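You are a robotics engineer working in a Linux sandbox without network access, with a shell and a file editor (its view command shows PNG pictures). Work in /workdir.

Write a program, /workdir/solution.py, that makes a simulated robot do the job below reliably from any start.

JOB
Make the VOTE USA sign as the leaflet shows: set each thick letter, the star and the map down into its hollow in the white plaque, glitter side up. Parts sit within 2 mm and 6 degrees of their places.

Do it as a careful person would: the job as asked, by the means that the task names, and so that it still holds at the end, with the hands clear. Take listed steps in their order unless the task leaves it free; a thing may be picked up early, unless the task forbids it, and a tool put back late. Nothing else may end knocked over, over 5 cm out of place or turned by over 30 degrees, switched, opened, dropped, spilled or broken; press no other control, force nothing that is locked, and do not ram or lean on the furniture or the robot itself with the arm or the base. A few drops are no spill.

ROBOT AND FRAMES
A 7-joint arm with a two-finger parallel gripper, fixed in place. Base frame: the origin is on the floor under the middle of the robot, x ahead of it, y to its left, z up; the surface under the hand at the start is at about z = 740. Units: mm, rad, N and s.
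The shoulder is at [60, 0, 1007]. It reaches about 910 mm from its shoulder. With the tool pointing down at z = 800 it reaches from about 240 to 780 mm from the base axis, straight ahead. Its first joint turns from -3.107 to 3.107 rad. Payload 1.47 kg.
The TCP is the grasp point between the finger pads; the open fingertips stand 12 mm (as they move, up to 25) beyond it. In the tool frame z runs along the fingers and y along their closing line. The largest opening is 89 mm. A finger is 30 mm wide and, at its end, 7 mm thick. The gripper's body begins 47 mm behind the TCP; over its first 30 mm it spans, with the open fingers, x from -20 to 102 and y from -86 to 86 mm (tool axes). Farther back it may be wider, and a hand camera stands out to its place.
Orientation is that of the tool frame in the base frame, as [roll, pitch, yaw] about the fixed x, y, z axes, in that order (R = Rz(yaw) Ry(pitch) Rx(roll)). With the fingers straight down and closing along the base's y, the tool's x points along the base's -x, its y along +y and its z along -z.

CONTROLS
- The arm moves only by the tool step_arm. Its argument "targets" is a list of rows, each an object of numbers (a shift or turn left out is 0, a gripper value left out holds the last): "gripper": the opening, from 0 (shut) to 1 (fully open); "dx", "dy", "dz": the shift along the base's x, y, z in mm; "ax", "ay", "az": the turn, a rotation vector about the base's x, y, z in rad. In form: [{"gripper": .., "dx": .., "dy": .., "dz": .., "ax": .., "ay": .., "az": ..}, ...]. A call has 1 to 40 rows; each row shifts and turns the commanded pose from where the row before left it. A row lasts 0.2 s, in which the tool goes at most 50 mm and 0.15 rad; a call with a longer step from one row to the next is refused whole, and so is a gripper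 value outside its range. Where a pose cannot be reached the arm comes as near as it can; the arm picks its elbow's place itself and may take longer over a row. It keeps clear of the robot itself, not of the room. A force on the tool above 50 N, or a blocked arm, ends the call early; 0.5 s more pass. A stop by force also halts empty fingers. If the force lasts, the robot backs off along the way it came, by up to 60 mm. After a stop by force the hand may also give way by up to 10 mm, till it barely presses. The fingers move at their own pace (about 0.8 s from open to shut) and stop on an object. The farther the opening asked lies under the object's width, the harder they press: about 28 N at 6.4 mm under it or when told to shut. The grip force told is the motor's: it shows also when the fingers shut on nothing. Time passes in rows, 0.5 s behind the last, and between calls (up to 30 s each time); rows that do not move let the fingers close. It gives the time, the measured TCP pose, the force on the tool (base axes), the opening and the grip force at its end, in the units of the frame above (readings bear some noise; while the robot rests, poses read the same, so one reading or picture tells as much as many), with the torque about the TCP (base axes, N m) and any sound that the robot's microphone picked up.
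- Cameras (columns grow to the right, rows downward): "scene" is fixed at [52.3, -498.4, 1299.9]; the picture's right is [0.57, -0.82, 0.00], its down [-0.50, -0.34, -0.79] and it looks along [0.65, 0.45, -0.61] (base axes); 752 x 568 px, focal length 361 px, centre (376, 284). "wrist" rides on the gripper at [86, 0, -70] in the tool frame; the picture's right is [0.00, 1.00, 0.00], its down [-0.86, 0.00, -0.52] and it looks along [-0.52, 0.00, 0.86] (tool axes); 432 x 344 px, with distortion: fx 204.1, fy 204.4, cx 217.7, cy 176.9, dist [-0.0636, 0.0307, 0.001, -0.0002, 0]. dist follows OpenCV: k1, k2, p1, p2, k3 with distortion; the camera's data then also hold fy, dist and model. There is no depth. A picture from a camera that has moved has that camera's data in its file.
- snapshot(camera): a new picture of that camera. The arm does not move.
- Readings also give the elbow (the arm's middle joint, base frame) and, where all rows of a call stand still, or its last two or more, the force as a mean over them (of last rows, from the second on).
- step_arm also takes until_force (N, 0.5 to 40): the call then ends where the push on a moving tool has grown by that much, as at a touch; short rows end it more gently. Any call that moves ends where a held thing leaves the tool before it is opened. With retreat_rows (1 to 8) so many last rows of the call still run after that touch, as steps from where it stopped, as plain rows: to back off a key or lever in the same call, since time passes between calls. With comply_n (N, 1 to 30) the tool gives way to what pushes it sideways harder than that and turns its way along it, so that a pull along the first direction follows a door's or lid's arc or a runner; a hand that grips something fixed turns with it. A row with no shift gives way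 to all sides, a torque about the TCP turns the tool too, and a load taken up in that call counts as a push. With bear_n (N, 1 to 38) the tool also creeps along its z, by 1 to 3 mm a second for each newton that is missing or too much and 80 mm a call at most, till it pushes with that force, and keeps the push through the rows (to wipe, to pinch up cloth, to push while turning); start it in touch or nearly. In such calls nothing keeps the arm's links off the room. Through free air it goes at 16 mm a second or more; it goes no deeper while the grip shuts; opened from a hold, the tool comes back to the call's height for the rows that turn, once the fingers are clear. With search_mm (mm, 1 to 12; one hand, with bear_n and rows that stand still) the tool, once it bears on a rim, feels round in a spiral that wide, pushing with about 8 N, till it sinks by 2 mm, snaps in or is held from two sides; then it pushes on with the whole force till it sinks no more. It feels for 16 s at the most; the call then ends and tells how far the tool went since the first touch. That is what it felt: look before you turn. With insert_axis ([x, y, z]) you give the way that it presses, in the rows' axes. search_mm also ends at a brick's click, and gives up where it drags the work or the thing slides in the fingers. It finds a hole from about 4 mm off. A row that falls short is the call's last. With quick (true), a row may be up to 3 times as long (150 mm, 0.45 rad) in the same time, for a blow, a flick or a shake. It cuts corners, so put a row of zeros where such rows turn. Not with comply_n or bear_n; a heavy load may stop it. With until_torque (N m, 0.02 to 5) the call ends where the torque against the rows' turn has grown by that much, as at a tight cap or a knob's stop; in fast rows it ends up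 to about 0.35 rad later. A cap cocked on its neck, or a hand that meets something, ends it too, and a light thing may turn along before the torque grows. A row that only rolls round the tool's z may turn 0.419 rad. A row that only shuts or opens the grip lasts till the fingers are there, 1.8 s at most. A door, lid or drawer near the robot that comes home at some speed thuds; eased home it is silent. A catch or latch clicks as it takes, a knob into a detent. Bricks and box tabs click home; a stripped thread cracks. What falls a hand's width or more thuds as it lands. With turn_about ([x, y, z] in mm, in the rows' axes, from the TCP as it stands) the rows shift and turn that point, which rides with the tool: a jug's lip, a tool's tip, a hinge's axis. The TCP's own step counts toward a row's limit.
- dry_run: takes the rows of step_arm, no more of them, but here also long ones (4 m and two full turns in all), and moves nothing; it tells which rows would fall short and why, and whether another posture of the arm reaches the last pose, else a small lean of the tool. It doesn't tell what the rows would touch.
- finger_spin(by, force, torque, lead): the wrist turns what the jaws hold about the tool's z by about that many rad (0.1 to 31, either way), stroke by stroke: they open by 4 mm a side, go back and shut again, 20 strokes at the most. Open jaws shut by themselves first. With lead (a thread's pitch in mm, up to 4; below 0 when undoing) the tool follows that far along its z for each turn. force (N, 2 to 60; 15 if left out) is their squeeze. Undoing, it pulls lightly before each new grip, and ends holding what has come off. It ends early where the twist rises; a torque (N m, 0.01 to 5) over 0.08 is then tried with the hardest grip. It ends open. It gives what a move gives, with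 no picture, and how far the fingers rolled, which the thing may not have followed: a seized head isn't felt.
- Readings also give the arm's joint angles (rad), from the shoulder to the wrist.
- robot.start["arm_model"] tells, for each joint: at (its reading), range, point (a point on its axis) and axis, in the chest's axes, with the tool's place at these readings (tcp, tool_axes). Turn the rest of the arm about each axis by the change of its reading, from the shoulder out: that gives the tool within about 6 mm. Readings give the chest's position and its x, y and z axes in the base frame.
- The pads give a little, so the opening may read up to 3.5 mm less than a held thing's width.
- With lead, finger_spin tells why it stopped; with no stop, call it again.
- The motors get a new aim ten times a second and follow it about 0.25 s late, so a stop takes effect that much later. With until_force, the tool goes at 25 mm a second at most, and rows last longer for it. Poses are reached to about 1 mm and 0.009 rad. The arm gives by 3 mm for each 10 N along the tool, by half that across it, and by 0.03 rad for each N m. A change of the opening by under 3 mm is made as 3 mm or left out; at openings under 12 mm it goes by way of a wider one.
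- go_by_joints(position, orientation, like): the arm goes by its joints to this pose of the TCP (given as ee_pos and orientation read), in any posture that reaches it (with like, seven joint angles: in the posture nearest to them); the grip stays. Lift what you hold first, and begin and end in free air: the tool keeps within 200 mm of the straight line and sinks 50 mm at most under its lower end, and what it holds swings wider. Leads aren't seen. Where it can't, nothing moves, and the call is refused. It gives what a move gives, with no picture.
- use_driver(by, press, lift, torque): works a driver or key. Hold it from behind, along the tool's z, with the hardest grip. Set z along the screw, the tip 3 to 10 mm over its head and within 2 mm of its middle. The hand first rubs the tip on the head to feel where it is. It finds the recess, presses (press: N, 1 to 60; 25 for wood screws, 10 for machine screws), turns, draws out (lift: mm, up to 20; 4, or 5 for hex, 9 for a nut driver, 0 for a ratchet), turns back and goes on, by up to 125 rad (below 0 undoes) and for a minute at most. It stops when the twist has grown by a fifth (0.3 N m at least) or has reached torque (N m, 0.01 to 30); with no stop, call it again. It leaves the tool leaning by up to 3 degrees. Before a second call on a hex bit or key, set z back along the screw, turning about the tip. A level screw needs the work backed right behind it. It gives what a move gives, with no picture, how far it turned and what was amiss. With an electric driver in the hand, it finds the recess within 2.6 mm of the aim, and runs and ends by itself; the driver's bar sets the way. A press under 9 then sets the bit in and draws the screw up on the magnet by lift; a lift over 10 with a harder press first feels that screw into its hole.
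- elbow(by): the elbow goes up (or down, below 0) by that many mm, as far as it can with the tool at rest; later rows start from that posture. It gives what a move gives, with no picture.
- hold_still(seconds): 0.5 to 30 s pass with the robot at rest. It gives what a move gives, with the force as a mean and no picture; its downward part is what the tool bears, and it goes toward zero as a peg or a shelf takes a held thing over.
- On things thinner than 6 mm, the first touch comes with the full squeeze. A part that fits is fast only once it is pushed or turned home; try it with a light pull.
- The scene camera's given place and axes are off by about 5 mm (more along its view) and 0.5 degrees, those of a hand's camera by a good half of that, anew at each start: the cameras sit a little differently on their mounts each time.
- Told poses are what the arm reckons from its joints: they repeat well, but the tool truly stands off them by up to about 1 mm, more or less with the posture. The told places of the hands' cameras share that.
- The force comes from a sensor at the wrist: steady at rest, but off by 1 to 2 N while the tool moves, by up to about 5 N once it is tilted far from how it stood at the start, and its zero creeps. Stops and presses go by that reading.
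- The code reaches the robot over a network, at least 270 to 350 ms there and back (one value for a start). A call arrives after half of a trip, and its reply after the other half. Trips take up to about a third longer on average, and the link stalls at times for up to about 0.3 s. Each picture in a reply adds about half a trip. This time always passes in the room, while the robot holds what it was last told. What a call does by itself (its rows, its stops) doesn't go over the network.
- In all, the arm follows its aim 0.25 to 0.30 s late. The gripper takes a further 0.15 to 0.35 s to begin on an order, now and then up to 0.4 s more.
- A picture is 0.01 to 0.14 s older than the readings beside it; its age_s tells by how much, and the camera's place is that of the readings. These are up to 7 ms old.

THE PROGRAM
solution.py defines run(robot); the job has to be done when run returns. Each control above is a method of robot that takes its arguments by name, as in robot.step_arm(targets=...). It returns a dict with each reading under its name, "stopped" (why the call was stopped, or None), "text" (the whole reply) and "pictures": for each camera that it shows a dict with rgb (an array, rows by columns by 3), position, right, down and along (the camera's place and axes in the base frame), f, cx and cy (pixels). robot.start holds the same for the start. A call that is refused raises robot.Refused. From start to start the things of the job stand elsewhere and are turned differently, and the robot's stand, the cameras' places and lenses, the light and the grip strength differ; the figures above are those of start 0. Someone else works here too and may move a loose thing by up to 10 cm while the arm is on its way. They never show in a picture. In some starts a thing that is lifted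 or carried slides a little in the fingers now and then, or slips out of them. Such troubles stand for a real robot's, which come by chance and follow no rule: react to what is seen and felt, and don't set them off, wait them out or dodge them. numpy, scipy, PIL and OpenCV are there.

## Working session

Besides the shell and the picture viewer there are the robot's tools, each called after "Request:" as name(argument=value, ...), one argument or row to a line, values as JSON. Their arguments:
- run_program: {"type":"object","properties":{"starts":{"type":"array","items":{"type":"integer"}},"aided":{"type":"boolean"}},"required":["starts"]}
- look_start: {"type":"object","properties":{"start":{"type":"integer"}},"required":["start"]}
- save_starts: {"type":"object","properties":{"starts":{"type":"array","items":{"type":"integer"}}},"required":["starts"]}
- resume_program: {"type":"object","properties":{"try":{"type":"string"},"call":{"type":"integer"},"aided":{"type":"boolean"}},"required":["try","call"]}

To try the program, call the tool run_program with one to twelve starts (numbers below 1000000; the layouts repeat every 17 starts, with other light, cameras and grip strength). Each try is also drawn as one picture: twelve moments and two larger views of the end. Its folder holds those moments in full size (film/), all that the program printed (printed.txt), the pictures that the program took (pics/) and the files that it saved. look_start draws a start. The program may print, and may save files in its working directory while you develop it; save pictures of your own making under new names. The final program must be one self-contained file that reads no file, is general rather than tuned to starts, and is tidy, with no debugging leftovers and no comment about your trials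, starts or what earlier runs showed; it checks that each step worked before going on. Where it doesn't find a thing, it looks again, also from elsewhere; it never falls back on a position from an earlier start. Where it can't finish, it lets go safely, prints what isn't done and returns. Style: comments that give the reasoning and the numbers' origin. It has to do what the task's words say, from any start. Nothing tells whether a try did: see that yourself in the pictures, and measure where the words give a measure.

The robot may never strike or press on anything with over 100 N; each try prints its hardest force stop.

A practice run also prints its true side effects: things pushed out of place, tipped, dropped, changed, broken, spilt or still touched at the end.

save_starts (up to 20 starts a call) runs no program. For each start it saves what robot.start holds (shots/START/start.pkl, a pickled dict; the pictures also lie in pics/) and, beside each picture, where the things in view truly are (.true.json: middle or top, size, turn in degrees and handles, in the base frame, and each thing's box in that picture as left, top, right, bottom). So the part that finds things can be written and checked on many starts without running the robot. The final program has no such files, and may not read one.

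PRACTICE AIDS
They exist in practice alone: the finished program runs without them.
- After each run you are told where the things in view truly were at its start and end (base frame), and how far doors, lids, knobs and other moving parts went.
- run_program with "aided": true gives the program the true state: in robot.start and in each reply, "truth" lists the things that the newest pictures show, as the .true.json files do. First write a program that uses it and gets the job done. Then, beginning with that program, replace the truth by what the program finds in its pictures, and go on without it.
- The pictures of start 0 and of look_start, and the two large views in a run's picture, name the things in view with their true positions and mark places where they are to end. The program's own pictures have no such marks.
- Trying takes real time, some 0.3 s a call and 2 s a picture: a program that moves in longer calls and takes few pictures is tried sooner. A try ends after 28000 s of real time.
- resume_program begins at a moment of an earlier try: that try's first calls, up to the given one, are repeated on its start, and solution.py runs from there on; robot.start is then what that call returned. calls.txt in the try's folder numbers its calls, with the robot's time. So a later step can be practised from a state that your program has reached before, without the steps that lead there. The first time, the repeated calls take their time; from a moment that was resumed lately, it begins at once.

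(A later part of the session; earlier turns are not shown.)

```bash
cd /workdir; cat dev/src/80_job.py
```

```text
# ---------------------------------------------------------------- the job

SURE = 0.7  # share of an outline that has to lie on edges for a thing to count as recognised
RELEASE = 3.0  # by which each pad opens from a seated part

# Where a part is tried in its hollow: the middle, then two rings of a lattice finer than the play.
# The third number turns it, in mm at its farthest point.
OFFSETS = np.array([(0, 0, 0), (0.7, 0, 0), (-0.7, 0, 0), (0, 0, 0.7), (0, 0, -0.7)]
                   + [(*(0.7 * unit(np.radians(angle))), 0) for angle in (60, 240, 120, 300)]
                   + [(*(1.3 * unit(np.radians(angle))), 0) for angle in (30, 210, 150, 330, 90, 270)])


class GiveUp(Exception):
    """The job cannot go on."""


class Job:
    def __init__(self, robot):
        self.robot, self.arm = robot, Arm(robot)
        self.room = None
        self.plaque, self.top = None, 740.0 + PLAQUE_HEIGHT  # the top is measured by touch later
        self.loose = {}  # part: its last Sighting
        self.seated = []
        self.lost = {}  # part: near where it slipped out or leans
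        self.given_up = set()  # lost parts that were not found again
        self.disturbed = False  # something has fallen on the plaque or been fetched from it
        self.hold = None

    # ------------------------------------------------------------ getting about

    def travel(self, goal):
        """Go to a pose by a free way; False if there is none or the arm was stopped."""
        arm, carrying = self.arm, self.hold is not None
        arm.lean = np.zeros(3)
        way = self.room.route(arm.aim, goal, arm.opening, carrying)
        return way is not None and all(arm.go(pose, step=20 if carrying else 40) for pose in way)

    @property
    def level(self):
        """The height of travel; it clears a lost part that has fallen on top of others."""
        return self.room.z + HOVER + (22 if self.lost else 0)

    def hover(self, poses):
        return np.where(np.arange(5) == 2, self.level, poses)

    def look_down(self, xy, higher=0, skip=0):
        """A view from as straight above a point as the room allows, or None."""
        target = np.r_[xy[:2], self.room.z + PART_HEIGHT]
        poses = self.room.viewpoints(target, self.level + higher, self.arm.camera, self.arm.aim[3])
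        for pose in poses[skip::10][:4]:
            if self.travel(pose):
                if self.arm.opening < FULL_OPENING - 3:
                    self.arm.open_to(FULL_OPENING)
                return self.arm.look()
        return None

    def things(self, but=None):
        """What lies on the table, as (shape, pose, top)."""
        return ([(PLAQUE, self.plaque, self.top)]
                + [(part, self.home(part), self.seated_top) for part in self.seated if part is not but]
                + [(part, seen.pose, seen.top) for part, seen in self.loose.items() if part is not but])

    def home(self, part):
        return compose(self.plaque, part.home)

    @property
    def seated_top(self):
        return self.top - HOLLOW_DEPTH + PART_HEIGHT

    # ------------------------------------------------------------ learning the place

    def spot_plaque(self):
        """The plaque's rough pose. The arm may hide it from the fixed camera, so it turns and looks."""
        arm = self.arm
        scene = View(self.robot.start["pictures"]["scene"])
        for turn in (None, 1.3, 0, -1.3, -2.5, 2.5):
            if turn is not None:
                arm.go(np.r_[arm.aim[:3], bearing(arm.aim) - turn, 0])
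                scene = View(self.robot.snapshot(camera="scene")["pictures"]["scene"])
            pose, score = max((spot_plaque(view, (350, 0), 550, self.top) for view in (scene, arm.look())),
                              key=lambda found: found[1])
            if score > 0.4:
                return pose
        raise GiveUp("the plaque was not found")

    def circle_plaque(self):
        """Views from high above the plaque, all round; they give its pose and a first calibration."""
        arm = self.arm
        high = self.top + 285  # the fingertips pass over the leaflet
        arm.lift_to(max(high, arm.aim[2]))
        for _ in range(3):
            outward = bearing(self.plaque)
            spot = np.r_[self.plaque[:2] - 30 * unit(outward), high]
            side = np.sign(bearing(arm.aim) - arm.aim[3]) or 1
            views = []
            for turn in (2.4, 1.4, 0.45, -0.45, -1.4, -2.4):
                arm.go(np.r_[spot, outward - side * turn, 0])
                views.append(arm.look())
            self.plaque, _ = spot_plaque(views[-1], self.plaque, 130, self.top)
            plaque, _, mount, shares = calibrate(views, self.plaque, self.top, arm.mount, (10, 6, 3, 2))
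            if shares.min() > 0.6:  # otherwise it was moved between the views
                self.plaque, arm.mount = plaque, mount
                for view in views:
                    view.set_mount(mount)
                return views
        raise GiveUp("the plaque could not be measured")

    def measure_room(self, views):
        """Find the table's front, then go along it, looking ahead, to its end; then the leaflet."""
        arm, z = self.arm, self.top - PLAQUE_HEIGHT
        front = find_front(views, self.plaque, z)
        if front is None:
            raise GiveUp("the table's edge was not found")
        end, u, along = None, 0.0, []
        for _ in range(4):
            for turn in (-0.35, 0.35):  # two views, so that the fingers hide nothing in both
                pose = unwound(np.r_[placed([u, 130], front), arm.aim[2], front[2] + np.pi + turn, 0])
                pose[3] = bearing(pose) + np.clip(pose[3] - bearing(pose), -2.4, 2.4)
                if reachable(pose):
                    arm.go(pose)
                    along.append(arm.look())
            end = find_end(views + along, front, self.plaque, z)
            room_left = 350 if end is None else local(end[:2], front)[0] - u
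            if room_left < 280:
                break
            u += room_left - 230
        if end is None:
            end = compose(front, [u + 230, 0, 0])  # the table goes on farther than the arm can reach
        self.room = Room(end, z, find_leaflet(views + along, end, z))

    def feel(self, places, height):
        """The height that the shut fingers feel at one of these places, within 10 mm; or None."""
        arm, tip = self.arm, fingertip(0)
        poses = unwound([np.r_[xy[:2], height + tip, arm.aim[3] + turn, 0]
                         for xy in places for turn in np.radians(np.arange(0, 360, 15))])
        poses = poses[reachable(poses) & (self.room.clearance(poses, 0) > TIGHT)]
        for pose in poses[np.argsort(abs(poses[:, 3] - arm.aim[3]), kind="stable")][:3]:
            arm.open_to(0)
            if self.travel(self.hover(pose)):
                arm.lift_to(pose[2] + 10)
                touched = not arm.lower_to(pose[2] - 10, step=1.5)
                height = arm.position[2] - tip
                self.let_go(0)
                return height if touched else None
        return None

    def touch_plaque(self):
        """Feel the plaque's height, on the bare strip between its two rows."""
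        top = self.feel(placed([[-20, 0], [-70, 0], [30, 0]], self.plaque), self.top)
        if top is not None:
            self.top, self.room.z = top, top - PLAQUE_HEIGHT
        return top is not None

    def refine_camera(self, high_views):
        """Add close views of both ends of the plaque, from either side, to the calibration."""
        arm, views = self.arm, []
        arm.lift_to(self.room.z + 110)
        arm.open_to(FULL_OPENING)
        for turn, x in ((1.5, -60), (1.5, 60), (0, 0), (-1.5, 60), (-1.5, -60)):
            pose = np.r_[placed([x, 0], self.plaque), self.room.z + 110, 0, 0]
            pose[3] = bearing(pose) + turn * np.sign(high_views[-1].hand[1][1, 0] or 1)
            if reachable(pose) and self.room.clearance(pose, FULL_OPENING) > MARGIN and self.travel(pose):
                views.append(arm.look())
        plaque, _, mount, shares = calibrate(high_views + views, self.plaque, self.top, arm.mount, (5, 3, 2, 2))
        if len(views) < 2 or shares.min() < 0.6:
            return False
        self.plaque, arm.mount = plaque, mount
        return True

    def learn_place(self):
        self.plaque = self.spot_plaque()
        for _ in range(3):
            views = self.circle_plaque()
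            self.measure_room(views)
            if self.touch_plaque() and self.refine_camera(views):
                return
        raise GiveUp("the camera could not be calibrated")

    # ------------------------------------------------------------ keeping track of things

    def track_plaque(self, view):
        """Measure the plaque anew in this view; if it has been moved, find it. False if that fails."""
        empty = [part for part in PARTS if part not in self.seated]
        pose, top, (seen, matched) = fit_plaque([view], self.plaque, self.top, empty)
        if matched < 0.5 * seen or seen < 40:
            pose, _ = spot_plaque(view, self.plaque, 130, self.top)
            pose, top, (seen, matched) = fit_plaque([view], pose, self.top, empty)
        if matched < 0.5 * seen or seen < 40:
            return False
        self.plaque = pose
        return True

    def review_plaque(self):
        """Measure the plaque anew from high enough to see it whole, even if it has been moved."""
        for skip in (0, 4, 8):
            view = self.look_down(self.plaque, 150, skip)
            if view and self.track_plaque(view):
                return
        raise GiveUp("the plaque was not found again")

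    def missing(self):
        return [part for part in PARTS if part not in self.seated and part not in self.loose]

    def recognise(self, view, xy, half, res):
        """Bring the loose parts within half of a point up to date. Gives the places where something
        looks like a part without being recognised, the likeliest first."""
        top = self.room.z + PART_HEIGHT
        grid, matches = match_parts(view, [part for part in PARTS if part not in self.seated], xy, half, top, res)
        on_table = ((self.room.inset(grid.xy) > 0) & (self.room.gap(grid.points) > 5)
                    & (PLAQUE.distance(grid.points, self.plaque) > 0))
        found, likeness = [], 0
        for part, (score, yaw) in matches.items():
            pose, best = grid.peak(score * on_table, yaw)
            if best > 0.3:
                found.append((part, fit_part([view], part, pose, top)))
            # The pale star and map match about 0.2 lower than the letters.
            likeness = np.maximum(likeness, (score + (0 if part.gold else 0.2)) * on_table)
        taken = []
        for part, seen in sorted(found, key=lambda pair: -pair[1].share):
            if seen.share > SURE and all(np.linalg.norm(seen.pose[:2] - other) > 20 for other in taken):
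                self.loose = {other: known for other, known in self.loose.items()
                              if np.linalg.norm(known.pose[:2] - seen.pose[:2]) > 20}
                self.loose[part] = seen
                self.lost.pop(part, None)
                taken.append(seen.pose[:2])
        for shape, pose, _ in self.things():
            likeness = likeness * (shape.distance(grid.points, pose) > 12)
        places = []
        while np.max(likeness) > 0.55:
            place, _ = grid.peak(likeness, likeness)
            places.append(place[:2])
            likeness *= np.linalg.norm(grid.xy - place[:2], axis=-1) > 35
        return places

    def search(self, wanted):
        """Look over the table until the wanted parts are found; then closely at doubtful places."""
        start = local(self.plaque[:2], self.room.table)[0] - 250
        spots = [(u, v) for row, u in enumerate(np.arange(-90, start, -170))
                 for v in ((90, 230, 370) if row == 0 else (220, 80) if row % 2 else (80, 220))]
        doubtful = []
        for spot in placed(np.array(spots, float), self.room.table):
            if not set(wanted) & set(self.missing()):
                return
            view = self.look_down(spot, 100)
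            doubtful += self.recognise(view, spot, 150, 1.5) if view else []
        visited = []
        for place in doubtful:
            known = visited + [seen.pose[:2] for seen in self.loose.values()]
            if set(wanted) & set(self.missing()) and all(np.linalg.norm(xy - place) > 25 for xy in known):
                visited.append(place)
                view = self.look_down(place)
                if view:
                    self.recognise(view, place, 60, 1.0)

    def locate(self, part):
        """A fresh view from above in which the part is recognised, or None."""
        for _ in range(4):
            if part not in self.loose:
                self.search([part])
            if part not in self.loose:
                return None
            xy = self.loose.pop(part).pose[:2]
            for skip, half in ((0, 60), (3, 120)):  # the second view is from elsewhere, against glare
                view = self.look_down(xy, 20 * skip, skip)
                if view:
                    self.recognise(view, xy, half, 1.0)
                if part in self.loose:
                    if skip == 0 and np.linalg.norm(self.loose[part].pose[:2] - xy) < 15:
                        return view
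                    break
        return None

    # ------------------------------------------------------------ choosing grips

    def grip_costs(self, grips, pose, underside, slack, things):
        """Tool poses for these grips on a part at this pose, and how awkward each is (inf: impossible)."""
        poses = tool_for(grips.tool, pose, underside)
        openings = grips.width + 2 * slack
        room = np.minimum(self.room.clearance(poses, openings), self.room.clearance(self.hover(poses), openings))
        cost = np.full(len(poses), np.inf)
        good = reachable(poses) & (room > TIGHT) & (openings < FULL_OPENING)
        fingers = finger_gap(poses[good], openings[good], things)
        cost[good] = np.where(fingers > 2, 4 / np.maximum(fingers, 1) + 15 / room[good], np.inf)
        return poses, cost

    def setting_costs(self, part):
        """The grips that can set a part into its hollow, what each costs there, and the part's turn
        against the hollow (other than 0 only for a symmetric part)."""
        grips = grips_of(part, SETTING_TILTS, SETTING_TIPS)
        twists = np.arange(part.symmetry) * 2 * np.pi / part.symmetry
        # Across the part's height the fingers come to stand in the free strips beside its row.
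        costs = np.array([2 * abs(np.sin(grips.tool[:, 3] + twist)) + self.grip_costs(
            grips, self.home(part) + [0, 0, twist], self.top - HOLLOW_DEPTH, RELEASE, self.things(but=part))[1]
            for twist in twists])
        cost = costs.min(0) + 6 * abs(grips.tool[:, 4]) - 0.4 * grips.firmness + 0.03 * grips.width
        good = np.isfinite(cost) & (grips.firmness > 3)
< truncated lines 298-354 >
...l, edge = room.gap(swept).min(-1), room.inset(swept[..., :2]).min(-1)
        far = np.linalg.norm(swept.mean(2)[..., :2] - SHOULDER[:2], axis=-1)
        ease = np.minimum(wall, 80) + 2 * np.minimum(near, 20) - 0.5 * np.maximum(far - 680, 0)
        gain = ease[-1] - ease[0] - 0.05 * np.linalg.norm(ways, axis=1)
        for gap, enough in ((near, 3), (wall, 5), (edge, 15)):
            gain[(gap < np.minimum(gap[0], enough) - 0.5).any(0)] = 0
        # The fingers' lowest edge bears on the part behind its middle, so that it cannot tip forward.
        core = placed(part.core, seen.pose)
        poses = np.array([(0, 0, 0, yaw, tilt) for yaw in room.table[2] + np.radians(np.arange(0, 360, 2.5))
                          for tilt in DRAGGING_TILTS])
        lowest = np.stack([-np.sign(poses[:, 4]) * FINGER_WIDTH / 2, 0 * poses[:, 4], 0 * poses[:, 4] + fingertip(0)], 1)
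        poses[:, :3] = [0, 0, seen.top] - np.einsum("nij,nj->ni", tool_axes(poses), lowest)

        def gaps(poses):
            return np.where(reachable(poses), room.clearance(poses, 0), 0)

        for way in ways[np.argsort(-gain)[:np.sum(gain > 5)]]:
            spots = placed([(-6, aside) for aside in (0, -2.5, 2.5, -5, 5)], np.r_[seen.pose[:2], np.arctan2(*way[::-1])])
            spots = core[np.argmin(np.linalg.norm(core - spots[:, None], axis=-1), 1)]
            starts = unwound(np.vstack([poses + np.r_[spot, 0, 0, 0] for spot in spots]))
            starts = starts[gaps(starts) > TIGHTEST]
            track = starts + steps * np.r_[way, 0, 0, 0]
            gap = gaps(np.concatenate([track, self.hover(track[[0, -1]])])).min(0)
            good = (gap > TIGHTEST) & (finger_gap(starts, 0 * gap, others) > 2)
            if good.any():
                aside = abs(local(starts[:, :2], seen.pose * [1, 1, 0] + [0, 0, np.arctan2(*way[::-1])])[:, 1])
                return starts[good][np.argmax((np.minimum(gap, 20) - 5 * abs(starts[:, 4]) - 0.2 * aside)[good])], way
        return None

    # ------------------------------------------------------------ handling

    def pick(self, part, top_view, pose, width):
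        """Take a part with the tool at this pose; False if it is not where it was or was not caught."""
        arm, seen = self.arm, self.loose[part]
        arm.open_to(width + 2 * SLACK)
        if not self.travel(self.hover(pose)):
            return False
        again = fit_part([top_view, arm.look()], part, seen.pose, seen.top, play=0.3)
        if again.share < 0.4 or np.linalg.norm(again.pose[:2] - seen.pose[:2]) > 1.5:
            return False
        arm.lift_to(pose[2] + 20)
        arm.settle(pose)
        down = arm.lower_to(pose[2])
        close = fit_part([arm.look()], part, again.pose, again.top)
        if not down or close.share < 0.3 or np.linalg.norm(close.pose[:2] - again.pose[:2]) > 3:
            arm.lift_to(self.level)
            return False
        arm.grip()
        if abs(arm.opening + 1.5 - width) > 4:
            self.let_go(width + 2 * SLACK)
            return False
        level = arm.pose[[0, 1, 3]]  # the pads centre the part between them and partly square it
        found, planned = relative(again.pose, level), relative(seen.pose, pose[[0, 1, 3]])
        held = compose(level, [found[0], planned[1], planned[2] + wrap(found[2] - planned[2]) / 2])
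        del self.loose[part]
        self.lift(part, seen._replace(pose=held))
        return True

    def lift(self, part, seen):
        arm = self.arm
        origin = np.r_[seen.pose[:2], seen.top - PART_HEIGHT] - arm.position
        self.hold = Hold(part, origin @ arm.rotation, seen.pose[2] - arm.pose[3], arm.opening)
        arm.lift_to(self.level)

    def let_go(self, opening):
        self.hold = None
        self.arm.open_to(opening)
        self.arm.lift_to(self.level)

    def tool_at(self, pose, underside):
        """The tool pose that brings the held part to this pose, with its underside at this height."""
        tool = np.r_[0, 0, 0, pose[2] - self.hold.heading, self.arm.aim[4]]
        tool[:3] = np.r_[pose[:2], underside] - tool_axes(tool) @ self.hold.origin
        return unwound(tool)

    def set_down(self, pose):
        """Set the held part on the table at this pose; False if that cannot be done."""
        arm, goal = self.arm, self.tool_at(pose, self.room.z)
        if not self.travel(self.hover(goal)):
            return False
        arm.lift_to(goal[2] + PART_HEIGHT + 12)
        arm.lower_to(goal[2] - 4)
        if arm.position[2] > goal[2] + PART_HEIGHT - 3:  # it stands on something
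            arm.lift_to(self.level)
            return False
        self.loose[self.hold.part] = Sighting(pose, self.room.z + PART_HEIGHT, 1)
        self.let_go(self.hold.opening + 2 * SLACK)
        return True

    def insert(self, twist):
        """Set the held part into its hollow; False if it does not go in.

        The errors of sight and arm together are about as large as the clearance, and the plaque is
        too light to be searched on under pressure. So the part is lowered with a light touch, and
        lifted and moved a little for as long as it lands on the rim.
        """
        arm, part, taken, views = self.arm, self.hold.part, self.hold, []

        def goal(offset=(0, 0, 0)):
            x, y, turn = offset
            pose = self.home(part) + np.r_[turned([x, y], arm.aim[3]), twist + turn / part.radius]
            return self.tool_at(pose, self.top - HOLLOW_DEPTH)

        def sight():
            views.append(arm.look())
            self.hold = fit_hold(views[-2:], taken)
            return self.track_plaque(views[-1])

        for _ in range(3):
            over = self.hover(goal())
            if not (self.travel(over) and sight()):
                return False
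            if np.linalg.norm(self.hover(goal()) - over) < 5:
                break
        floor = goal()[2]
        arm.move(goal() + [0, 0, HOLLOW_DEPTH + 16, 0, 0])
        arm.lower_to(floor + HOLLOW_DEPTH + 2.5)
        for count, offset in enumerate(OFFSETS):
            if count % 5 == 0 and not sight():
                break
            arm.settle(goal(offset), self.hold.origin)
            arm.lower_to(floor - 3, step=1)
            over_rim = arm.position[2] - floor - HOLLOW_DEPTH
            if over_rim < -2.5:
                self.seated.append(part)
                self.let_go(self.hold.opening + 1.5 + 2 * RELEASE)
                return True
            if abs(over_rim) > 1.5:  # the part has slid in the fingers and has to be taken anew
                break
            arm.lift_to(arm.position[2] + 2)
        arm.lift_to(self.level)
        return False

    def is_seated(self, part):
        """A part that leans on the rim of its hollow stands at least 3 mm too high in the middle."""
        top = self.feel([self.home(part)], self.seated_top)
        return top is not None and abs(top - self.seated_top) < 2

    def confirm(self, part):
        if not self.is_seated(part):
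            self.seated.remove(part)
            self.lost[part] = self.home(part)[:2]

    def shift(self, part, view):
        """Carry a part to a roomy spot; False if there is no way to."""
        seen = self.loose[part]
        grip = self.shifting_grip(part, seen)
        if grip is None or next(self.roomy_poses(part, seen, *grip), None) is None:
            return False
        if self.pick(part, view, *grip):
            self.put_away(itertools.chain(self.roomy_poses(part, seen, *grip), [seen.pose]))
        return True

    def drag(self, part):
        """Pull a part that the open fingers cannot get at towards the open; False if there is no way to."""
        arm, seen, plan = self.arm, self.loose[part], self.dragging_way(part)
        if plan is None:
            return False
        pose, way = plan
        arm.open_to(0)
        if not self.travel(self.hover(pose)):
            return False
        arm.settle(pose)
        if not arm.lower_to(pose[2] - 6, step=1.5) and arm.position[2] < pose[2] + 4:
            arm.lift_to(arm.aim[2] - 2)  # about 6 N, as the arm gives
            arm.move(arm.aim + np.r_[way, 0, 0, 0], step=5)
            self.loose[part] = seen._replace(pose=seen.pose + np.r_[way, 0])
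        arm.lift_to(self.level)
        return True

    def make_room(self, part, view):
        """Move a part to where it can be gripped, or else a neighbour that is in the way."""
        if self.shift(part, view) or self.drag(part):
            return True
        distance = {other: np.linalg.norm(seen.pose[:2] - self.loose[part].pose[:2])
                    for other, seen in self.loose.items() if other is not part}
        for other in sorted(distance, key=distance.get):
            view = distance[other] < 150 and self.locate(other)
            if view and (self.shift(other, view) or self.drag(other)):
                return True
        return False

    def put_away(self, poses):
        """Set the held part down at the first of these poses that works."""
        if not any(self.set_down(pose) for pose in poses):
            raise GiveUp("a part could not be set down")

    # ------------------------------------------------------------ mishaps

    def after_slip(self):
        """Note where the held part got lost. If it still hangs in the fingers, set it down first."""
        arm = self.arm
        self.lost[self.hold.part], self.disturbed = arm.position[:2], True
        arm.open_to(0)
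        if arm.opening > 4:
            arm.lower_to(self.room.z + fingertip(0))
        self.let_go(arm.opening + 1.5 + 2 * RELEASE)

    def retrieve(self, part, seen, drop):
        """Take a fallen part off what it lies on and set it on the table; False if it was not caught.

        It may lean, so the fingers open wide and go down by touch, as deep as its neighbours allow.
        """
        arm = self.arm
        grips = (self.shifting_grip(part, seen, tips, slack)
                 for tips, slack in itertools.product((3.5, 7.5, 11.5), (2 * SLACK, SLACK)))
        grip = next(filter(None, grips), None)
        if grip is None:
            return False
        pose, width = grip
        opening = width + 2 * SLACK
        if finger_gap(pose[None], np.array([opening + 2 * SLACK]), self.things())[0] > 2:
            opening += 2 * SLACK
        arm.open_to(opening)
        if not self.travel(self.hover(pose)):
            return False
        self.disturbed = True
        arm.lower_to(pose[2])
        arm.lift_to(arm.position[2] + 1)
        arm.grip()
        if abs(arm.opening - width) > 10:
            self.let_go(opening)
            return False
        seen = seen._replace(top=seen.top - drop)  # it is set down on its lowest corner
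        self.lift(part, seen)
        self.put_away(self.roomy_poses(part, seen, pose, width))
        del self.lost[part]
        return True

    def rescue(self, part):
        """Find a lost part and see that it lies on the table; False if it is not found."""
        xy = self.lost[part]
        self.arm.lift_to(self.level)
        self.review_plaque()
        if np.linalg.norm(xy - self.home(part)[:2]) < 15 and self.is_seated(part):  # it fell into place
            self.seated.append(part)
            del self.lost[part]
            return True
        for turn, centre in enumerate((xy, xy, *placed([[0, 0], [-90, 0], [90, 0]], self.plaque))):
            views = []
            for aside in 45 * unit(0.7 * turn + np.arange(4) * np.pi / 2):
                view = self.look_down(centre + aside, 30)
                if view:
                    views.append(view)
                    self.recognise(view, centre, 130, 1.5)
                if part not in self.lost:
                    return True
            for seen in spot_fallen(views, part, centre, self.room.z, self.things()) if views else []:
                if self.retrieve(part, *upright(part, seen)):
                    return True
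            self.search([part])
            if part not in self.lost:
                return True
        return False

    # ------------------------------------------------------------ the work

    def attempt(self, part):
        """Bring a part one step nearer to its hollow; False if nothing can be done for it."""
        last = self.loose[part].pose if part in self.loose else self.plaque
        view = self.locate(part)
        if view is None:  # it may lean, or lie on something
            self.lost.setdefault(part, last[:2])
            return part not in self.given_up
        grip, seen = self.setting_grip(part), self.loose[part]
        if grip is None:
            return self.make_room(part, view)
        pose, width, twist = grip
        if self.pick(part, view, pose, width):
            if not self.insert(twist):
                self.put_away(itertools.chain(self.roomy_poses(part, seen, pose, width), [seen.pose]))
                self.review_plaque()
            else:
                self.confirm(part)
        return True

    def place(self, part):
        """Work on a part until it sits in its hollow; whatever slips out on the way is fetched first."""
        for _ in range(15):
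            fallen = [other for other in self.lost if other not in self.given_up]
            try:
                if fallen and not self.rescue(fallen[0]):
                    self.given_up.add(fallen[0])
                elif not fallen and not self.attempt(part):
                    return
            except Slipped:
                self.after_slip()
            if part in self.seated:
                return

    def check_again(self):
        """Feel the seated parts again, since what fell or was fetched may have loosened one."""
        self.review_plaque()
        for part in list(self.seated):
            self.confirm(part)
        self.disturbed = False

    def work(self):
        self.learn_place()
        self.search(PARTS)
        for _ in range(3):  # a part that was out of reach or out of sight may be found by now
            self.given_up.clear()
            for part in PARTS:
                if part not in self.seated:
                    self.place(part)
            if self.disturbed:
                self.check_again()
            if len(self.seated) == len(PARTS):
                return

    def withdraw(self):
        """Leave nothing in the fingers, and take the hand up from the work."""
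        arm = self.arm
        if self.hold:
            arm.gripped = None
            arm.lower_to(self.room.z + fingertip(0))
            self.let_go(arm.opening + 1.5 + 2 * RELEASE)
        if self.room:
            arm.lift_to(max(self.level, arm.aim[2]))
            self.look_down(self.plaque, 150)


def run(robot):
    job = Job(robot)
    try:
        job.work()
    except (GiveUp, robot.Refused) as reason:
        print("Stopped:", reason)
    job.withdraw()
    left = [part.name for part in PARTS if part not in job.seated]
    print("Not in the plaque: " + ", ".join(left) if left else "All nine parts sit in their hollows.")
```

```bash
cd /workdir; sed -n 295,358p dev/src/80_job.py; cat dev/src/60_plan.py
```

```text
            for twist in twists])
        cost = costs.min(0) + 6 * abs(grips.tool[:, 4]) - 0.4 * grips.firmness + 0.03 * grips.width
        good = np.isfinite(cost) & (grips.firmness > 3)
        return Grip(*(column[good] for column in grips)), cost[good], twists[costs.argmin(0)][good]

    def setting_grip(self, part):
        """The best grip by which a part can be taken where it lies and set into its hollow:
        (tool pose, width, turn of the part against its hollow), or None."""
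        grips, there, twists = self.setting_costs(part)
        poses, here = self.grip_costs(grips, self.loose[part].pose, self.room.z, SLACK, self.things(but=part))
        if not np.isfinite(here).any():
            return None
        k = np.argmin(here + there)
        return poses[k], grips.width[k], twists[k]

    def shifting_grip(self, part, seen, tips=SHIFTING_TIPS, slack=SLACK):
        """The best of all grips by which a part can be taken where it is seen: (tool pose, width), or None."""
        grips = grips_of(part, SHIFTING_TILTS, tips)
        poses, cost = self.grip_costs(grips, seen.pose, seen.top - PART_HEIGHT, slack, self.things(but=part))
        cost += 4 * abs(grips.tool[:, 4]) - 0.4 * grips.firmness + 0.02 * grips.width
        cost += 25 * np.cross(seen.lean, tool_axes(poses)[..., 1])[:, 2] ** 2  # the sides that still stand upright
        k = np.argmin(cost)
        return (poses[k], grips.width[k]) if np.isfinite(cost[k]) else None

    def roomy_poses(self, part, seen, tool, width):
        """Poses on free table, the best first, to which a part that is gripped with the tool at this
        pose can be carried, and where it can then be taken by a grip that sets it into its hollow."""
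        others = self.things(but=part)
        spots = placed(corners(np.arange(-900, -60, 15), np.arange(55, 330, 15), [self.room.z]), self.room.table)
        free = np.min([shape.distance(spots, pose) for shape, pose, _ in others], 0) - part.radius
        free = np.minimum(free, self.room.gap(spots) - part.radius - 10)
        cost = 0.01 * np.linalg.norm(spots[:, :2] - self.plaque[:2], axis=1) + 100 / np.clip(free, 1, 40)
        # The table left of the plaque belongs to the next job.
        cost += 3 * (local(spots, self.room.table)[:, 0] < local(self.plaque[:2], self.room.table)[0])
        grips, there, _ = self.setting_costs(part)
        inner = np.r_[local(tool[:2], seen.pose), tool[2] - seen.top + PART_HEIGHT, tool[3] - seen.pose[2], tool[4]]
        now = Grip(inner[None], np.array([width]), None)
        tried = []
        for spot in spots[np.argsort(cost)][np.sort(cost) < 20]:
            if any(np.linalg.norm(spot - other) < 40 for other in tried):
                continue
            tried.append(spot)
            poses = [np.r_[spot[:2], yaw] for yaw in np.radians(np.arange(0, 360, 20))]
            costs = [self.grip_costs(now, pose, self.room.z, SLACK, others)[1][0]
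                     + np.min(there + self.grip_costs(grips, pose, self.room.z, SLACK + 3, others)[1], initial=np.inf)
                     + 0.2 * abs(wrap(pose[2] + inner[3] - bearing(spot))) for pose in poses]
            for k in np.argsort(costs)[:min(np.isfinite(costs).sum(), 3)]:
                if self.room.route(self.hover(tool), self.hover(tool_for(inner, poses[k], 0)), width, True):
                    yield poses[k]
                    break

    def dragging_way(self, part):
        """How a fingertip on its top can pull a part towards the open: (tool pose, shift), or None."""
        seen, others, room = self.loose[part], self.things(but=part), self.room
        steps = np.linspace(0, 1, 14)[:, None, None]
        ways = np.vstack([length * unit(room.table[2] + np.radians(np.arange(0, 360, 10)))
                          for length in (40, 80, 130)])
        swept = at_height(placed(trace(part.outer, 4)[0], seen.pose) + (steps * ways)[:, :, None], room.z)
        near = np.min([shape.distance(swept, pose) for shape, pose, _ in others], 0).min(-1)
        wall, edge = room.gap(swept).min(-1), room.inset(swept[..., :2]).min(-1)
        far = np.linalg.norm(swept.mean(2)[..., :2] - SHOULDER[:2], axis=-1)
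        ease = np.minimum(wall, 80) + 2 * np.minimum(near, 20) - 0.5 * np.maximum(far - 680, 0)
        gain = ease[-1] - ease[0] - 0.05 * np.linalg.norm(ways, axis=1)
        for gap, enough in ((near, 3), (wall, 5), (edge, 15)):

# ---------------------------------------------------------------- where the hand can go
# A tool pose is [x, y, z, yaw, tilt]. Yaw is the direction in which the camera stands out; tilt
# swings the fingers towards that side, so that their closing line always stays level.

MARGIN = 10.0  # kept between the hand and the walls or the leaflet
TIGHT = 5.0  # the same where a part leaves no choice
TIGHTEST = 3.5  # ... and where it lies in a lane that is hardly wider than the hand
HOVER = 70.0  # TCP over the table on the way: a carried part clears seated ones by 10 mm
WRIST_TURN = 2.65  # of the last joint's 3.05 rad; nearer its stop the arm swings the elbow down
WRIST_BEND = 0.25  # a wrist that gets straighter than this may flip over
WRIST_REACH = 638.0  # shoulder to wrist, of 649 mm with the arm stretched


def tool_axes(poses):
    """Rotation matrices of tool poses."""
    ahead, up = at_height(unit(poses[..., 3]), 0), np.array([0.0, 0.0, 1.0])
    c, s = np.cos(poses[..., 4:5]), np.sin(poses[..., 4:5])
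    x, z = c * ahead + s * up, s * ahead - c * up
    return np.stack([x, np.cross(z, x), z], -1)


def to_base(poses, points):
    """Tool-frame points in the base frame, for each of the poses."""
    return poses[..., None, :3] + points @ np.swapaxes(tool_axes(poses), -1, -2)


def bearing(poses):
    return np.arctan2(poses[..., 1] - SHOULDER[1], poses[..., 0] - SHOULDER[0])


def unwound(poses):
    """The same poses with the yaw that the wrist reaches without passing its stop."""
    poses = np.array(poses, float)
    poses[..., 3] = bearing(poses) + wrap(poses[..., 3] - bearing(poses))
    return poses


def wrist_of(poses):
    """Where the wrist is with the elbow up, the axis about which it bends, and how far it is bent.

    From the arm's model: the wrist lies 247 mm behind the TCP and 76 mm off the tool's axis; it is
    351 mm from the elbow and that 298 mm from the shoulder; the forearm points 0.22 rad lower still.
    """
    axis = tool_axes(poses)[..., 2]
    flange = poses[..., :3] - 247 * axis
    wrist = flange - 76 * at_height(unit(bearing(flange)), 0)
    for _ in range(3):
        outward, far = unit(bearing(wrist)), np.linalg.norm(wrist - SHOULDER, axis=-1, keepdims=True)
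        pitch = (np.arcsin((wrist - SHOULDER)[..., 2:] / far) - 0.22
                 - np.arccos(np.clip((351 ** 2 + far ** 2 - 298 ** 2) / (2 * 351 * far), -1, 1)))
        hinge = np.cross(np.concatenate([outward * np.cos(pitch), np.sin(pitch)], -1), axis)
        bend = hinge[..., 1] * outward[..., 0] - hinge[..., 0] * outward[..., 1]
        hinge /= np.linalg.norm(hinge, axis=-1, keepdims=True) + 1e-9
        wrist = flange - 76 * np.cross(axis, hinge)
    return wrist, hinge, bend


def reachable(poses, slack=0.0):
    wrist, _, bend = wrist_of(poses)
    stretch = np.linalg.norm(wrist - SHOULDER, axis=-1)
    turn = abs(poses[..., 3] - bearing(poses)) + 0.8 * abs(poses[..., 4])
    return ((stretch < WRIST_REACH + 6 * slack) & (stretch > 170)
            & (turn < WRIST_TURN + 0.15 * slack) & (bend > WRIST_BEND - 0.05 * slack))


# Balls that cover the hand: x, y, z and radius in the tool frame, and the share of the opening by
# which they move along y. They are the fingers, knuckles, body, side box, camera and flange.
HAND_BALLS = np.array(
    [(0, side * 5, z, 17, side / 2) for side in (1, -1) for z in (8, -20)]
    + [(0, side * 27, -50, 21, side / 2) for side in (1, -1)]
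    + [(0, side * y, z, r, 0) for side in (1, -1) for y, z, r in ((26, -72, 30), (18, -120, 38))]
    + [(-38, 0, -85, 22, 0), (-38, 0, -108, 22, 0), (86, 0, -78, 23, 0), (55, 0, -95, 22, 0)]
    + [(0, 42, -160, 16, 0), (0, -42, -160, 16, 0), (0, 0, -170, 44, 0), (0, 0, -215, 48, 0), (0, 0, -260, 52, 0)])


class Room:
    """The table's frame and height, and the leaflet's pose (None if there is none)."""

    def __init__(self, table, z, leaflet):
        self.table, self.z, self.leaflet = table, z, leaflet

    def inset(self, xy):
        """How far points lie inside the table's edges."""
        u, v = np.moveaxis(local(xy, self.table), -1, 0)
        return np.minimum(-u, np.minimum(v, TABLE_DEPTH - v))

    def gap(self, points):
        """A lower bound of the distance to the walls and the leaflet."""
        u, v, _ = np.moveaxis(local(points, self.table), -1, 0)
        door_frame = np.hypot(np.maximum(-u, 0), np.maximum(v + 20, 0))  # stands proud of the wall
        gap = np.minimum(np.minimum(WALL_GAP - u, TABLE_DEPTH - v), door_frame)
        if self.leaflet is None:
            return gap
        # A wedge without an end on the left, where the next job's leaflet stands in the same row.
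        u, v, z = np.moveaxis(local(points, self.leaflet) - [0, 0, self.z], -1, 0)
        before = z * np.sin(LEAFLET_LEAN) - v * np.cos(LEAFLET_LEAN)
        beside = u - LEAFLET_SIZE[0] / 2
        above = z - LEAFLET_SIZE[1] * np.cos(LEAFLET_LEAN)
        return np.minimum(gap, np.hypot(np.maximum(beside, 0), np.maximum(np.maximum(before, above), 0)))

    def clearance(self, poses, opening):
        """The least gap round the hand and wrist. All but the fingers also stay over the work."""
        spread = np.multiply.outer(opening, HAND_BALLS[:, 4:] * [0, 1, 0])
        centres, radii = to_base(poses, HAND_BALLS[:, :3] + spread), HAND_BALLS[:, 3]
        gaps = self.gap(centres) - radii
        over = centres[..., 4:, 2] - radii[4:] - (self.z + PLAQUE_HEIGHT)
        # The wrist's housing stands out 88 mm to the right; the elbow's wandering adds up to 12 mm.
        wrist, hinge, _ = wrist_of(poses)
        housing = np.minimum(self.gap(wrist) - 70, self.gap(wrist - 45 * hinge) - 55)
        return np.minimum(np.minimum(gaps.min(-1), over.min(-1)), housing)

    def route(self, start, goal, opening, carrying):
        """Poses to go through from start to goal, or None.

        If the straight way is blocked, the hand slides to a roomy spot, turns there and slides on.
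        A carried part stays low and over the table, so that a slip does no harm.
        """
        here, there = self.clearance(np.array([start, goal]), opening)
        least = min(MARGIN, here, there) - 2
        if there < TIGHTEST - 1:
            return None

        def free(a, b):
            count = int(np.max(abs(b - a) / [8, 8, 8, 0.06, 0.06])) + 2
            poses = np.linspace(a, b, count)[1:]
            return reachable(poses, 1).all() and self.clearance(poses, opening).min() > least

        if free(start, goal):
            return [goal]
        level = max(start[2], goal[2])
        heights = [level] if carrying else [level, level + 90, max(level, self.z + 310)]
        spots = placed(corners(np.arange(-940, -50, 40), np.arange(50, 400, 40), heights), self.table)
        # A lane beside the leaflet has to be entered and left along its middle.
        mouths = turned(corners([0], np.arange(-240, 0, 40), [0]), self.table[2])
        spots = np.vstack([spots, start[:3] + mouths, goal[:3] + mouths])
        way = np.linalg.norm(spots - start[:3], axis=1) + np.linalg.norm(spots - goal[:3], axis=1)
        spots = spots[np.argsort(way)]
        for share in ((0.5, 0.5), (0, 1)):
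            turns = [start[3:] + part * (goal[3:] - start[3:]) for part in share]
            first, second = (np.c_[spots, np.tile(turn, (len(spots), 1))] for turn in turns)
            roomy = np.minimum(self.clearance(first, opening), self.clearance(second, opening)) > least
            for a, b in zip(first[roomy], second[roomy]):
                if free(start, a) and free(b, goal) and free(a, b):
                    return [a, goal] if share[0] == share[1] else [a, b, goal]
        return None

    def viewpoints(self, target, height, camera, yaw_now):
        """Tool poses at this height, or higher, that look down on a point, the best first.

        camera is the camera's place in the tool frame.
        """
        aside = np.vstack([[0, 0]] + [r * unit(np.arange(12) * np.pi / 6) for r in (0.2, 0.4, 0.6, 0.8)])
        poses = np.array([(*offset, z, yaw, tilt) for offset in aside for z in (height, height + 60)
                          for yaw in np.radians(np.arange(0, 360, 15)) for tilt in (0, 0.25, 0.5, 0.7)])
        axes, slant = tool_axes(poses), np.linalg.norm(poses[:, :2], axis=1)
        eye = axes @ camera
        sight = np.c_[-poses[:, :2], -np.ones(len(poses))]
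        poses[:, :2] = target[:2] + poses[:, :2] * (poses[:, 2:3] + eye[:, 2:] - target[2]) - eye[:, :2]
        poses = unwound(poses)
        # The camera looks 0.54 rad inwards; its picture is clear from 0.15 to 0.65 rad.
        x, y, z = np.einsum("ni,nij->jn", sight, axes)
        inwards = np.arctan2(-x, z)
        gap = self.clearance(poses, FULL_OPENING)
        good = reachable(poses) & (gap > MARGIN) & (inwards > 0.15) & (inwards < 0.65) & (abs(y) < 0.45 * z)
        cost = (6 * slant + 1.5 * poses[:, 4] + 0.4 * abs(poses[:, 3] - yaw_now) + 10 / np.maximum(gap, 1)
                + 0.04 * (poses[:, 2] - height))
        return poses[good][np.argsort(cost[good])]


# ---------------------------------------------------------------- grips

SLACK = 5.0  # between a pad and the part on the way down
SETTING_TIPS = 7.5  # fingertips over a part's underside: they end 1.5 mm over the plaque
SHIFTING_TIPS = 3.5  # the same for a part that is only moved on the table
SETTING_TILTS = (0.0, 0.2, -0.2)  # up to 0.2 rad the pads still bear on their full width
SHIFTING_TILTS = (0.0, 0.2, -0.2, 0.35, -0.35, 0.5, 0.62, 0.75, 0.87)
DRAGGING_TILTS = (0.0, 0.2, -0.2, 0.35, -0.35, 0.45, 0.55, -0.5, 0.63, 0.75, 0.87)

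# tool: the tool's pose in the part's frame, with z from the part's underside. firmness: by how many
# mm the two pads' contacts overlap along the pads; below zero only friction keeps the part from turning.
Grip = collections.namedtuple("Grip", "tool width firmness")


def pad_span(tilt, tip, depth):
    """Middle (from the TCP, along the yaw) and half length of a level cut through a pad, depth
    above its lowest corner."""
    if tilt == 0:
        return 0.0, FINGER_WIDTH / 2
    side, slope = np.sign(tilt), np.tan(abs(tilt))
    corner = tip * np.sin(tilt) - side * FINGER_WIDTH / 2 * np.cos(tilt)
    back, on = depth * slope, min(depth / slope, FINGER_WIDTH / np.cos(tilt) - depth * slope)
    return corner + side * (on - back) / 2, (on + back) / 2


@functools.cache
def grips_of(part, tilts, tips):
    """All ways in which the flat pads hold this part without wedging it out."""
    outline, normals = trace(part.outer, 0.4)
    grips = []
    for yaw in np.radians(np.arange(0, 360, 6)):
        (along, across), facing = turned(outline, -yaw).T, turned(normals, -yaw)[:, 1]
        for tilt, shift in itertools.product(tilts, (0, -4, 4, -8, 8)):
            depth = PART_HEIGHT - tips - 2.5
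            under = abs(along - shift) <= pad_span(tilt, 0, depth)[1]
            high, low = across[under].max(), across[under].min()
            one = under & (across > high - 0.4) & (facing > 0.92)
            other = under & (across < low + 0.4) & (facing < -0.92)
            if not (one.any() and other.any()):
                continue
            firmness = min(along[one].max() - along[other].min(), along[other].max() - along[one].min())
            if firmness < -4:
                continue
            tip = fingertip(high - low)
            xy = turned([shift - pad_span(tilt, tip, depth)[0], (high + low) / 2], yaw)
            z = tips + tip * np.cos(tilt) + FINGER_WIDTH / 2 * abs(np.sin(tilt))
            grips.append((*xy, z, yaw, tilt, high - low, min(firmness, 8) - 0.25 * abs(shift)))
    grips = np.array(grips)
    return Grip(grips[:, :5], grips[:, 5], grips[:, 6])


def tool_for(tool, pose, underside):
    """Base-frame tool poses from tool poses in the frame of a part."""
    poses = placed(tool, pose)
    poses[..., 2] += underside
    poses[..., 3] += pose[2]
    return unwound(poses)


def finger_gap(poses, openings, things):
    """The least level distance from the fingers to the things (shape, pose, top) that reach up to them."""
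    rim = [(x, y, z) for x in np.linspace(-15, 15, 7) for y, z in ((0, 0), (7, 0), (14, -12), (0, -12), (14, -24))]
    points = np.array(rim) + np.stack([0 * openings, openings / 2, fingertip(openings)], -1)[:, None]
    points = to_base(poses, np.concatenate([points, points * [1, -1, 1]], 1))
    gap = np.full(len(poses), 80.0)
    for shape, pose, top in things:
        near = np.linalg.norm(poses[:, :2] - pose[:2], axis=1) < shape.radius + 90
        distance = np.where(points[near, :, 2] < top + 1, shape.distance(points[near], pose), 80)
        gap[near] = np.minimum(gap[near], distance.min(1))
    return gap
```

```bash
cd /workdir; cat dev/src/70_arm.py dev/src/50_parts.py
```

```text
# ---------------------------------------------------------------- the arm

TOUCH = 3.5  # N; the force reading is off by up to 2 N while the tool moves
COARSE = 0.75  # the arm rounds its aim to steps of 1 mm and 0.009 rad, so it may miss by this much


class Slipped(Exception):
    """The held part has left the fingers."""


class Arm:
    """Moves by tool poses. step_arm only takes steps from the last commanded pose, so that is kept."""

    def __init__(self, robot):
        self.robot, self.reading = robot, robot.start
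        self.mount = np.zeros(6)
        self.lean = np.zeros(3)  # a small turn on top of the aim, see settle
        self.gripped = None  # the opening at which a part is held
        # The last joint tells on which side of its stop the wrist is.
        self.aim = np.r_[0, 0, 0, bearing(self.position) - self.reading["joint angles"][6], 0]
        self.aim, self.aim_axes = self.pose, self.rotation
        told = robot.start["pictures"]["wrist"]["position"]
        self.camera = (np.asarray(told) - self.position) @ self.rotation

    @property
    def position(self):
        return np.array(self.reading["ee_pos"], float)

    @property
    def rotation(self):
        return Rotation.from_euler("xyz", self.reading["orientation"]).as_matrix()

    @property
    def opening(self):
        return self.reading["opening"]

    @property
    def pose(self):
        axes = self.rotation
        return np.r_[self.position, self.aim[3] + wrap(yaw_of(axes) - self.aim[3]), np.arcsin(axes[2, 0])]

    def leaning_axes(self, pose):
        return Rotation.from_rotvec(self.lean).as_matrix() @ tool_axes(pose)

    def move(self, goal, step=40.0, **options):
        """Go straight to a pose; False if the arm was stopped or fell short."""
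        goal = np.array(goal, float)
        change = goal - self.aim
        count = int(max(np.linalg.norm(change[:3]) / step, np.linalg.norm(change[3:]) / 0.13)) + 1
        rows = []
        for pose in np.linspace(self.aim, goal, count + 1)[1:]:
            axes = self.leaning_axes(pose)
            turn = Rotation.from_matrix(axes @ self.aim_axes.T).as_rotvec()
            rows.append(dict(zip(("dx", "dy", "dz", "ax", "ay", "az"),
                                 map(float, np.r_[pose[:3] - self.aim[:3], turn]))))
            self.aim, self.aim_axes = pose, axes
        rows.append({})  # the arm follows its aim late
        return all(self.take(self.robot.step_arm(targets=rows[first:first + 40], **options))
                   for first in range(0, len(rows), 40))

    def take(self, reading):
        """Take in the reply to a move; False if the arm was stopped or fell short."""
        self.reading = reading
        short = reading["stopped"] or "out of reach" in reading["text"]
        if short:  # the commanded pose is now where the tool got to
            self.aim, self.aim_axes = self.pose, self.rotation
        if self.gripped and (self.opening < self.gripped - 8 or "left the tool" in str(short)):
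            raise Slipped
        return not short

    def go(self, goal, step=40.0):
        """A long move, in stages. As the hand turns, the elbow wanders sideways by about 0.15 rad
        for each rad; unless it is raised again in between, the forearm ends up against the wall."""
        stages = int(np.linalg.norm(goal[3:] - self.aim[3:]) / 0.8) + 1
        for pose in np.linspace(self.aim, goal, stages + 1)[1:]:
            arrived = self.move(pose, step)
            sideways = unit(bearing(wrist_of(self.pose)[0]) + np.pi / 2)
            if abs((self.reading["elbow"] - SHOULDER)[:2] @ sideways) > 30:
                self.take(self.robot.elbow(by=300))
            if not arrived:
                return False
        return True

    def lift_to(self, z):
        return self.move(np.r_[self.aim[:2], z, self.aim[3:]], step=15)

    def lower_to(self, z, step=2.0):
        """Go down gently; False if something was touched before."""
        aim = self.aim
        if self.move(np.r_[aim[:2], z, aim[3:]], step=step, until_force=TOUCH):
            return True
        # After a touch the commanded pose stays on the rows' line.
        self.aim, self.aim_axes = np.r_[aim[:2], self.position[2], aim[3:]], self.leaning_axes(aim)
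        return False

    def settle(self, goal, point=None):
        """Bring x, y and yaw to the goal's, as nearly as the arm's steps allow.

        A point well beyond the TCP can be placed between the steps, by leaning the tool by a degree
        at most: one step of turn moves the underside of a held part by only 0.3 mm.
        """
        fine = point is not None
        point = point if fine else np.zeros(3)
        for _ in range(8):
            lever = self.rotation @ point
            miss = (goal[:3] + tool_axes(goal) @ point - self.position - lever) * [1, 1, 0]
            turn = goal[3] - self.pose[3]
            turn = turn if abs(turn) > 0.0055 else 0
            if np.linalg.norm(miss) < (0.25 if fine else COARSE) and not turn:
                return
            miss += np.cross(self.lean, lever) * [1, 1, 0]  # as it would be without the lean
            if np.linalg.norm(miss) > COARSE:
                self.lean, shift = np.zeros(3), 0.8 * miss
            else:
                self.lean, shift = np.cross(lever, miss) / max(lever @ lever, 1), np.zeros(3)
            if not self.move(self.aim + np.r_[shift, turn, 0]):
                return

    def open_to(self, opening):
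        self.gripped = None
        self.reading = self.robot.step_arm(targets=[{"gripper": float(min(opening / FULL_OPENING, 1))}])

    def grip(self):
        self.open_to(0)
        self.gripped = self.opening

    def look(self):
        picture = self.robot.snapshot(camera="wrist")["pictures"]["wrist"]
        return View(picture, self.mount, (self.position, self.rotation, self.opening))


# ---------------------------------------------------------------- seeing parts

PART_STEP = 0.06  # the least step in face_image that counts as an edge

# pose and top are those of the middle of the part's top face, lean is its rotation vector.
Sighting = collections.namedtuple("Sighting", "pose top share lean", defaults=[np.zeros(3)])

LEANS = [np.zeros(3)] + [at_height(slope * unit(angle), 0) for slope, count in ((0.35, 8), (0.7, 14))
                         for angle in np.arange(count) * 2 * np.pi / count]

# origin: the middle of the held part's underside, in the tool frame. heading: its yaw less the tool's.
Hold = collections.namedtuple("Hold", "part origin heading opening")


@functools.lru_cache(16)
def part_contrast(view, gold):
    """An image that is high on a part's top. Ratios of colours take out the camera's colour cast.

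    The star and the map are hardly more coloured than the table; they stand out by being brighter
    than their own sides and the shade round their feet.
    """
    r, g, b = np.log(view.rgb + 20).transpose(2, 0, 1)
    return r + g / 2 - b if gold else 2 * r - g


def match_parts(view, parts, centre, half, top, res):
    """For each part the grid, scores and yaws of Grid.match round this centre."""
    grid = Grid(centre, half + 40, res, top)
    rises = {gold: grid.rises(view, part_contrast(view, gold), 0.1)[0] for gold in (True, False)}
    near = np.linalg.norm(grid.xy - centre[:2], axis=-1) <= half
    matches = {}
    for part in parts:
        score, yaw = grid.match(rises[part.gold], part, part.yaws)
        matches[part] = score * near, yaw
    return grid, matches


def face_image(view, part, x):
    """Linear light that is 1 on the top of a part at x (see draw_level), with the sparkle cut off.

    For gold, so much blue is taken away that the grey table and the letter's sides go to zero.
    """
    light = (view.rgb / 255) ** 2.2
    image = light[..., :2].mean(-1)
    points, normals = part.edge(2.0)
    if part.gold:
        around = draw_level(view, np.vstack([points + k * normals for k in (3, 6, 9)]), x)[None]
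        grey = np.median((sample(image, around) + 1e-3) / (sample(light[..., 2], around) + 1e-3))
        image = image - 1.1 * grey * light[..., 2]
    face = np.median(sample(image, draw_level(view, points - 2.5 * normals, x)[None]))
    return np.float32(np.minimum(image / max(face, 2e-3), 1.1))


def fit_part(views, part, pose, top, play=0.01, reaches=(4, 2, 1.5)):
    """Fit a part's top face. Its height may change by about play per pixel of error."""
    points, normals = part.edge(1.0)
    guess = np.r_[pose, top]
    shots = [(view, face_image(view, part, guess), points, normals) for view in views]
    x, counts = fit_outline(shots, draw_level, guess, [20, 20, part.turns, play], reaches, PART_STEP)
    return Sighting(x[:3], x[3], np.min(counts[:, 1] / np.maximum(counts[:, 0], len(points) / 2)))


def fit_hold(views, hold):
    """The hold as these views show it: a part shifts as the pads shut, and may slide on the way.

    Across the pads and in yaw it has little play. Against the plaque only the near edges of a pale
    part show, which makes it seem 0.7 mm farther from the camera than it is.
    """
    part = hold.part
    points, normals = part.edge(1.0)

    def top_face(view, change):
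        position, rotation, _ = view.hand
        origin = position + rotation @ hold.origin
        return np.r_[compose(np.r_[origin[:2], yaw_of(rotation)], change + [0, 0, hold.heading]),
                     origin[2] + PART_HEIGHT]

    shots = [(view, face_image(view, part, top_face(view, np.zeros(3))), points, normals) for view in views]
    change, counts = fit_outline(shots, lambda view, p, x: draw_level(view, p, top_face(view, x)),
                                 np.zeros(3), [2, 0.3, 0.02 * part.turns], (4, 2, 1.5), PART_STEP)
    if counts[:, 1].sum() < 0.3 * counts[:, 0].sum():
        return hold
    rotation = views[-1].hand[1]
    shift = turned([change[0] + (0 if part.gold else 0.7), change[1], 0], yaw_of(rotation))
    return hold._replace(origin=hold.origin + shift @ rotation, heading=hold.heading + change[2])


def match_fallen(views, part, grid):
    """Grid.match over several views. The pale parts are darker than the plaque but lighter than
    its hollows, so for them only lines count."""
    if not part.gold:
        return grid.match_lines(2 * grid.lines(views, 0.15), part, part.yaws)
    rises, seen = zip(*(grid.rises(view, part_contrast(view, True), 0.1) for view in views))
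    return grid.match(np.sum(rises, 0) / (np.sum(seen, 0)[..., None] + 0.3), part, part.yaws)


def spot_fallen(views, part, centre, z, things):
    """Sightings, the likeliest first, of a part that has fallen on one of the things; z is the table's.

    The middle of its top is then between 6 mm (leaning) and 28 mm (on seated letters) higher than
    on the table. Where a level outline matches only roughly, leaning ones are tried.
    """
    def best_of(centre, half, leans, count):
        found = []
        for top, lean in itertools.product(z + PART_HEIGHT + np.arange(6, 29, 5.5), leans):
            grid = Grid(centre, half + part.radius, 1.5, top, lean)
            score, yaw = match_fallen(views, part, grid)
            score *= np.linalg.norm(grid.xy - centre[:2], axis=-1) < half
            for shape, pose, below in things:  # it cannot lie within them
                score *= (shape.distance(grid.xy, pose) > 3) | (grid.points[..., 2] > below + 8)
            for _ in range(count):
                at = np.unravel_index(np.argmax(score), score.shape)
                found.append(Sighting(np.r_[grid.xy[at], yaw[at]], grid.points[at][2], score[at], lean))
                score[np.linalg.norm(grid.xy - grid.xy[at], axis=-1) < 18] = 0
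        found.sort(key=lambda seen: -seen.share)
        return [seen for k, seen in enumerate(found)
                if all(np.linalg.norm(seen.pose[:2] - better.pose[:2]) > 18 for better in found[:k])][:count]

    found = best_of(centre, 130, LEANS[:1], 4)
    if found[0].share < 0.75:
        found = [best_of(rough.pose, 12, LEANS, 1)[0] for rough in found]
    return sorted((seen for seen in found if seen.share > (0.65 if part.gold else 0.5)), key=lambda seen: -seen.share)


def upright(part, seen):
    """A level sighting with the same middle as a leaning one, and how much lower the part reaches."""
    axes = Rotation.from_rotvec(seen.lean).as_matrix()
    middle = np.r_[seen.pose[:2], seen.top] - axes[:, 2] * PART_HEIGHT / 2
    drop = (axes[2, 2] - 1) * PART_HEIGHT / 2 - np.min(turned(part.outer, seen.pose[2]) @ axes[2, :2])
    return seen._replace(pose=np.r_[middle[:2], seen.pose[2]], top=middle[2] + PART_HEIGHT / 2), drop
```

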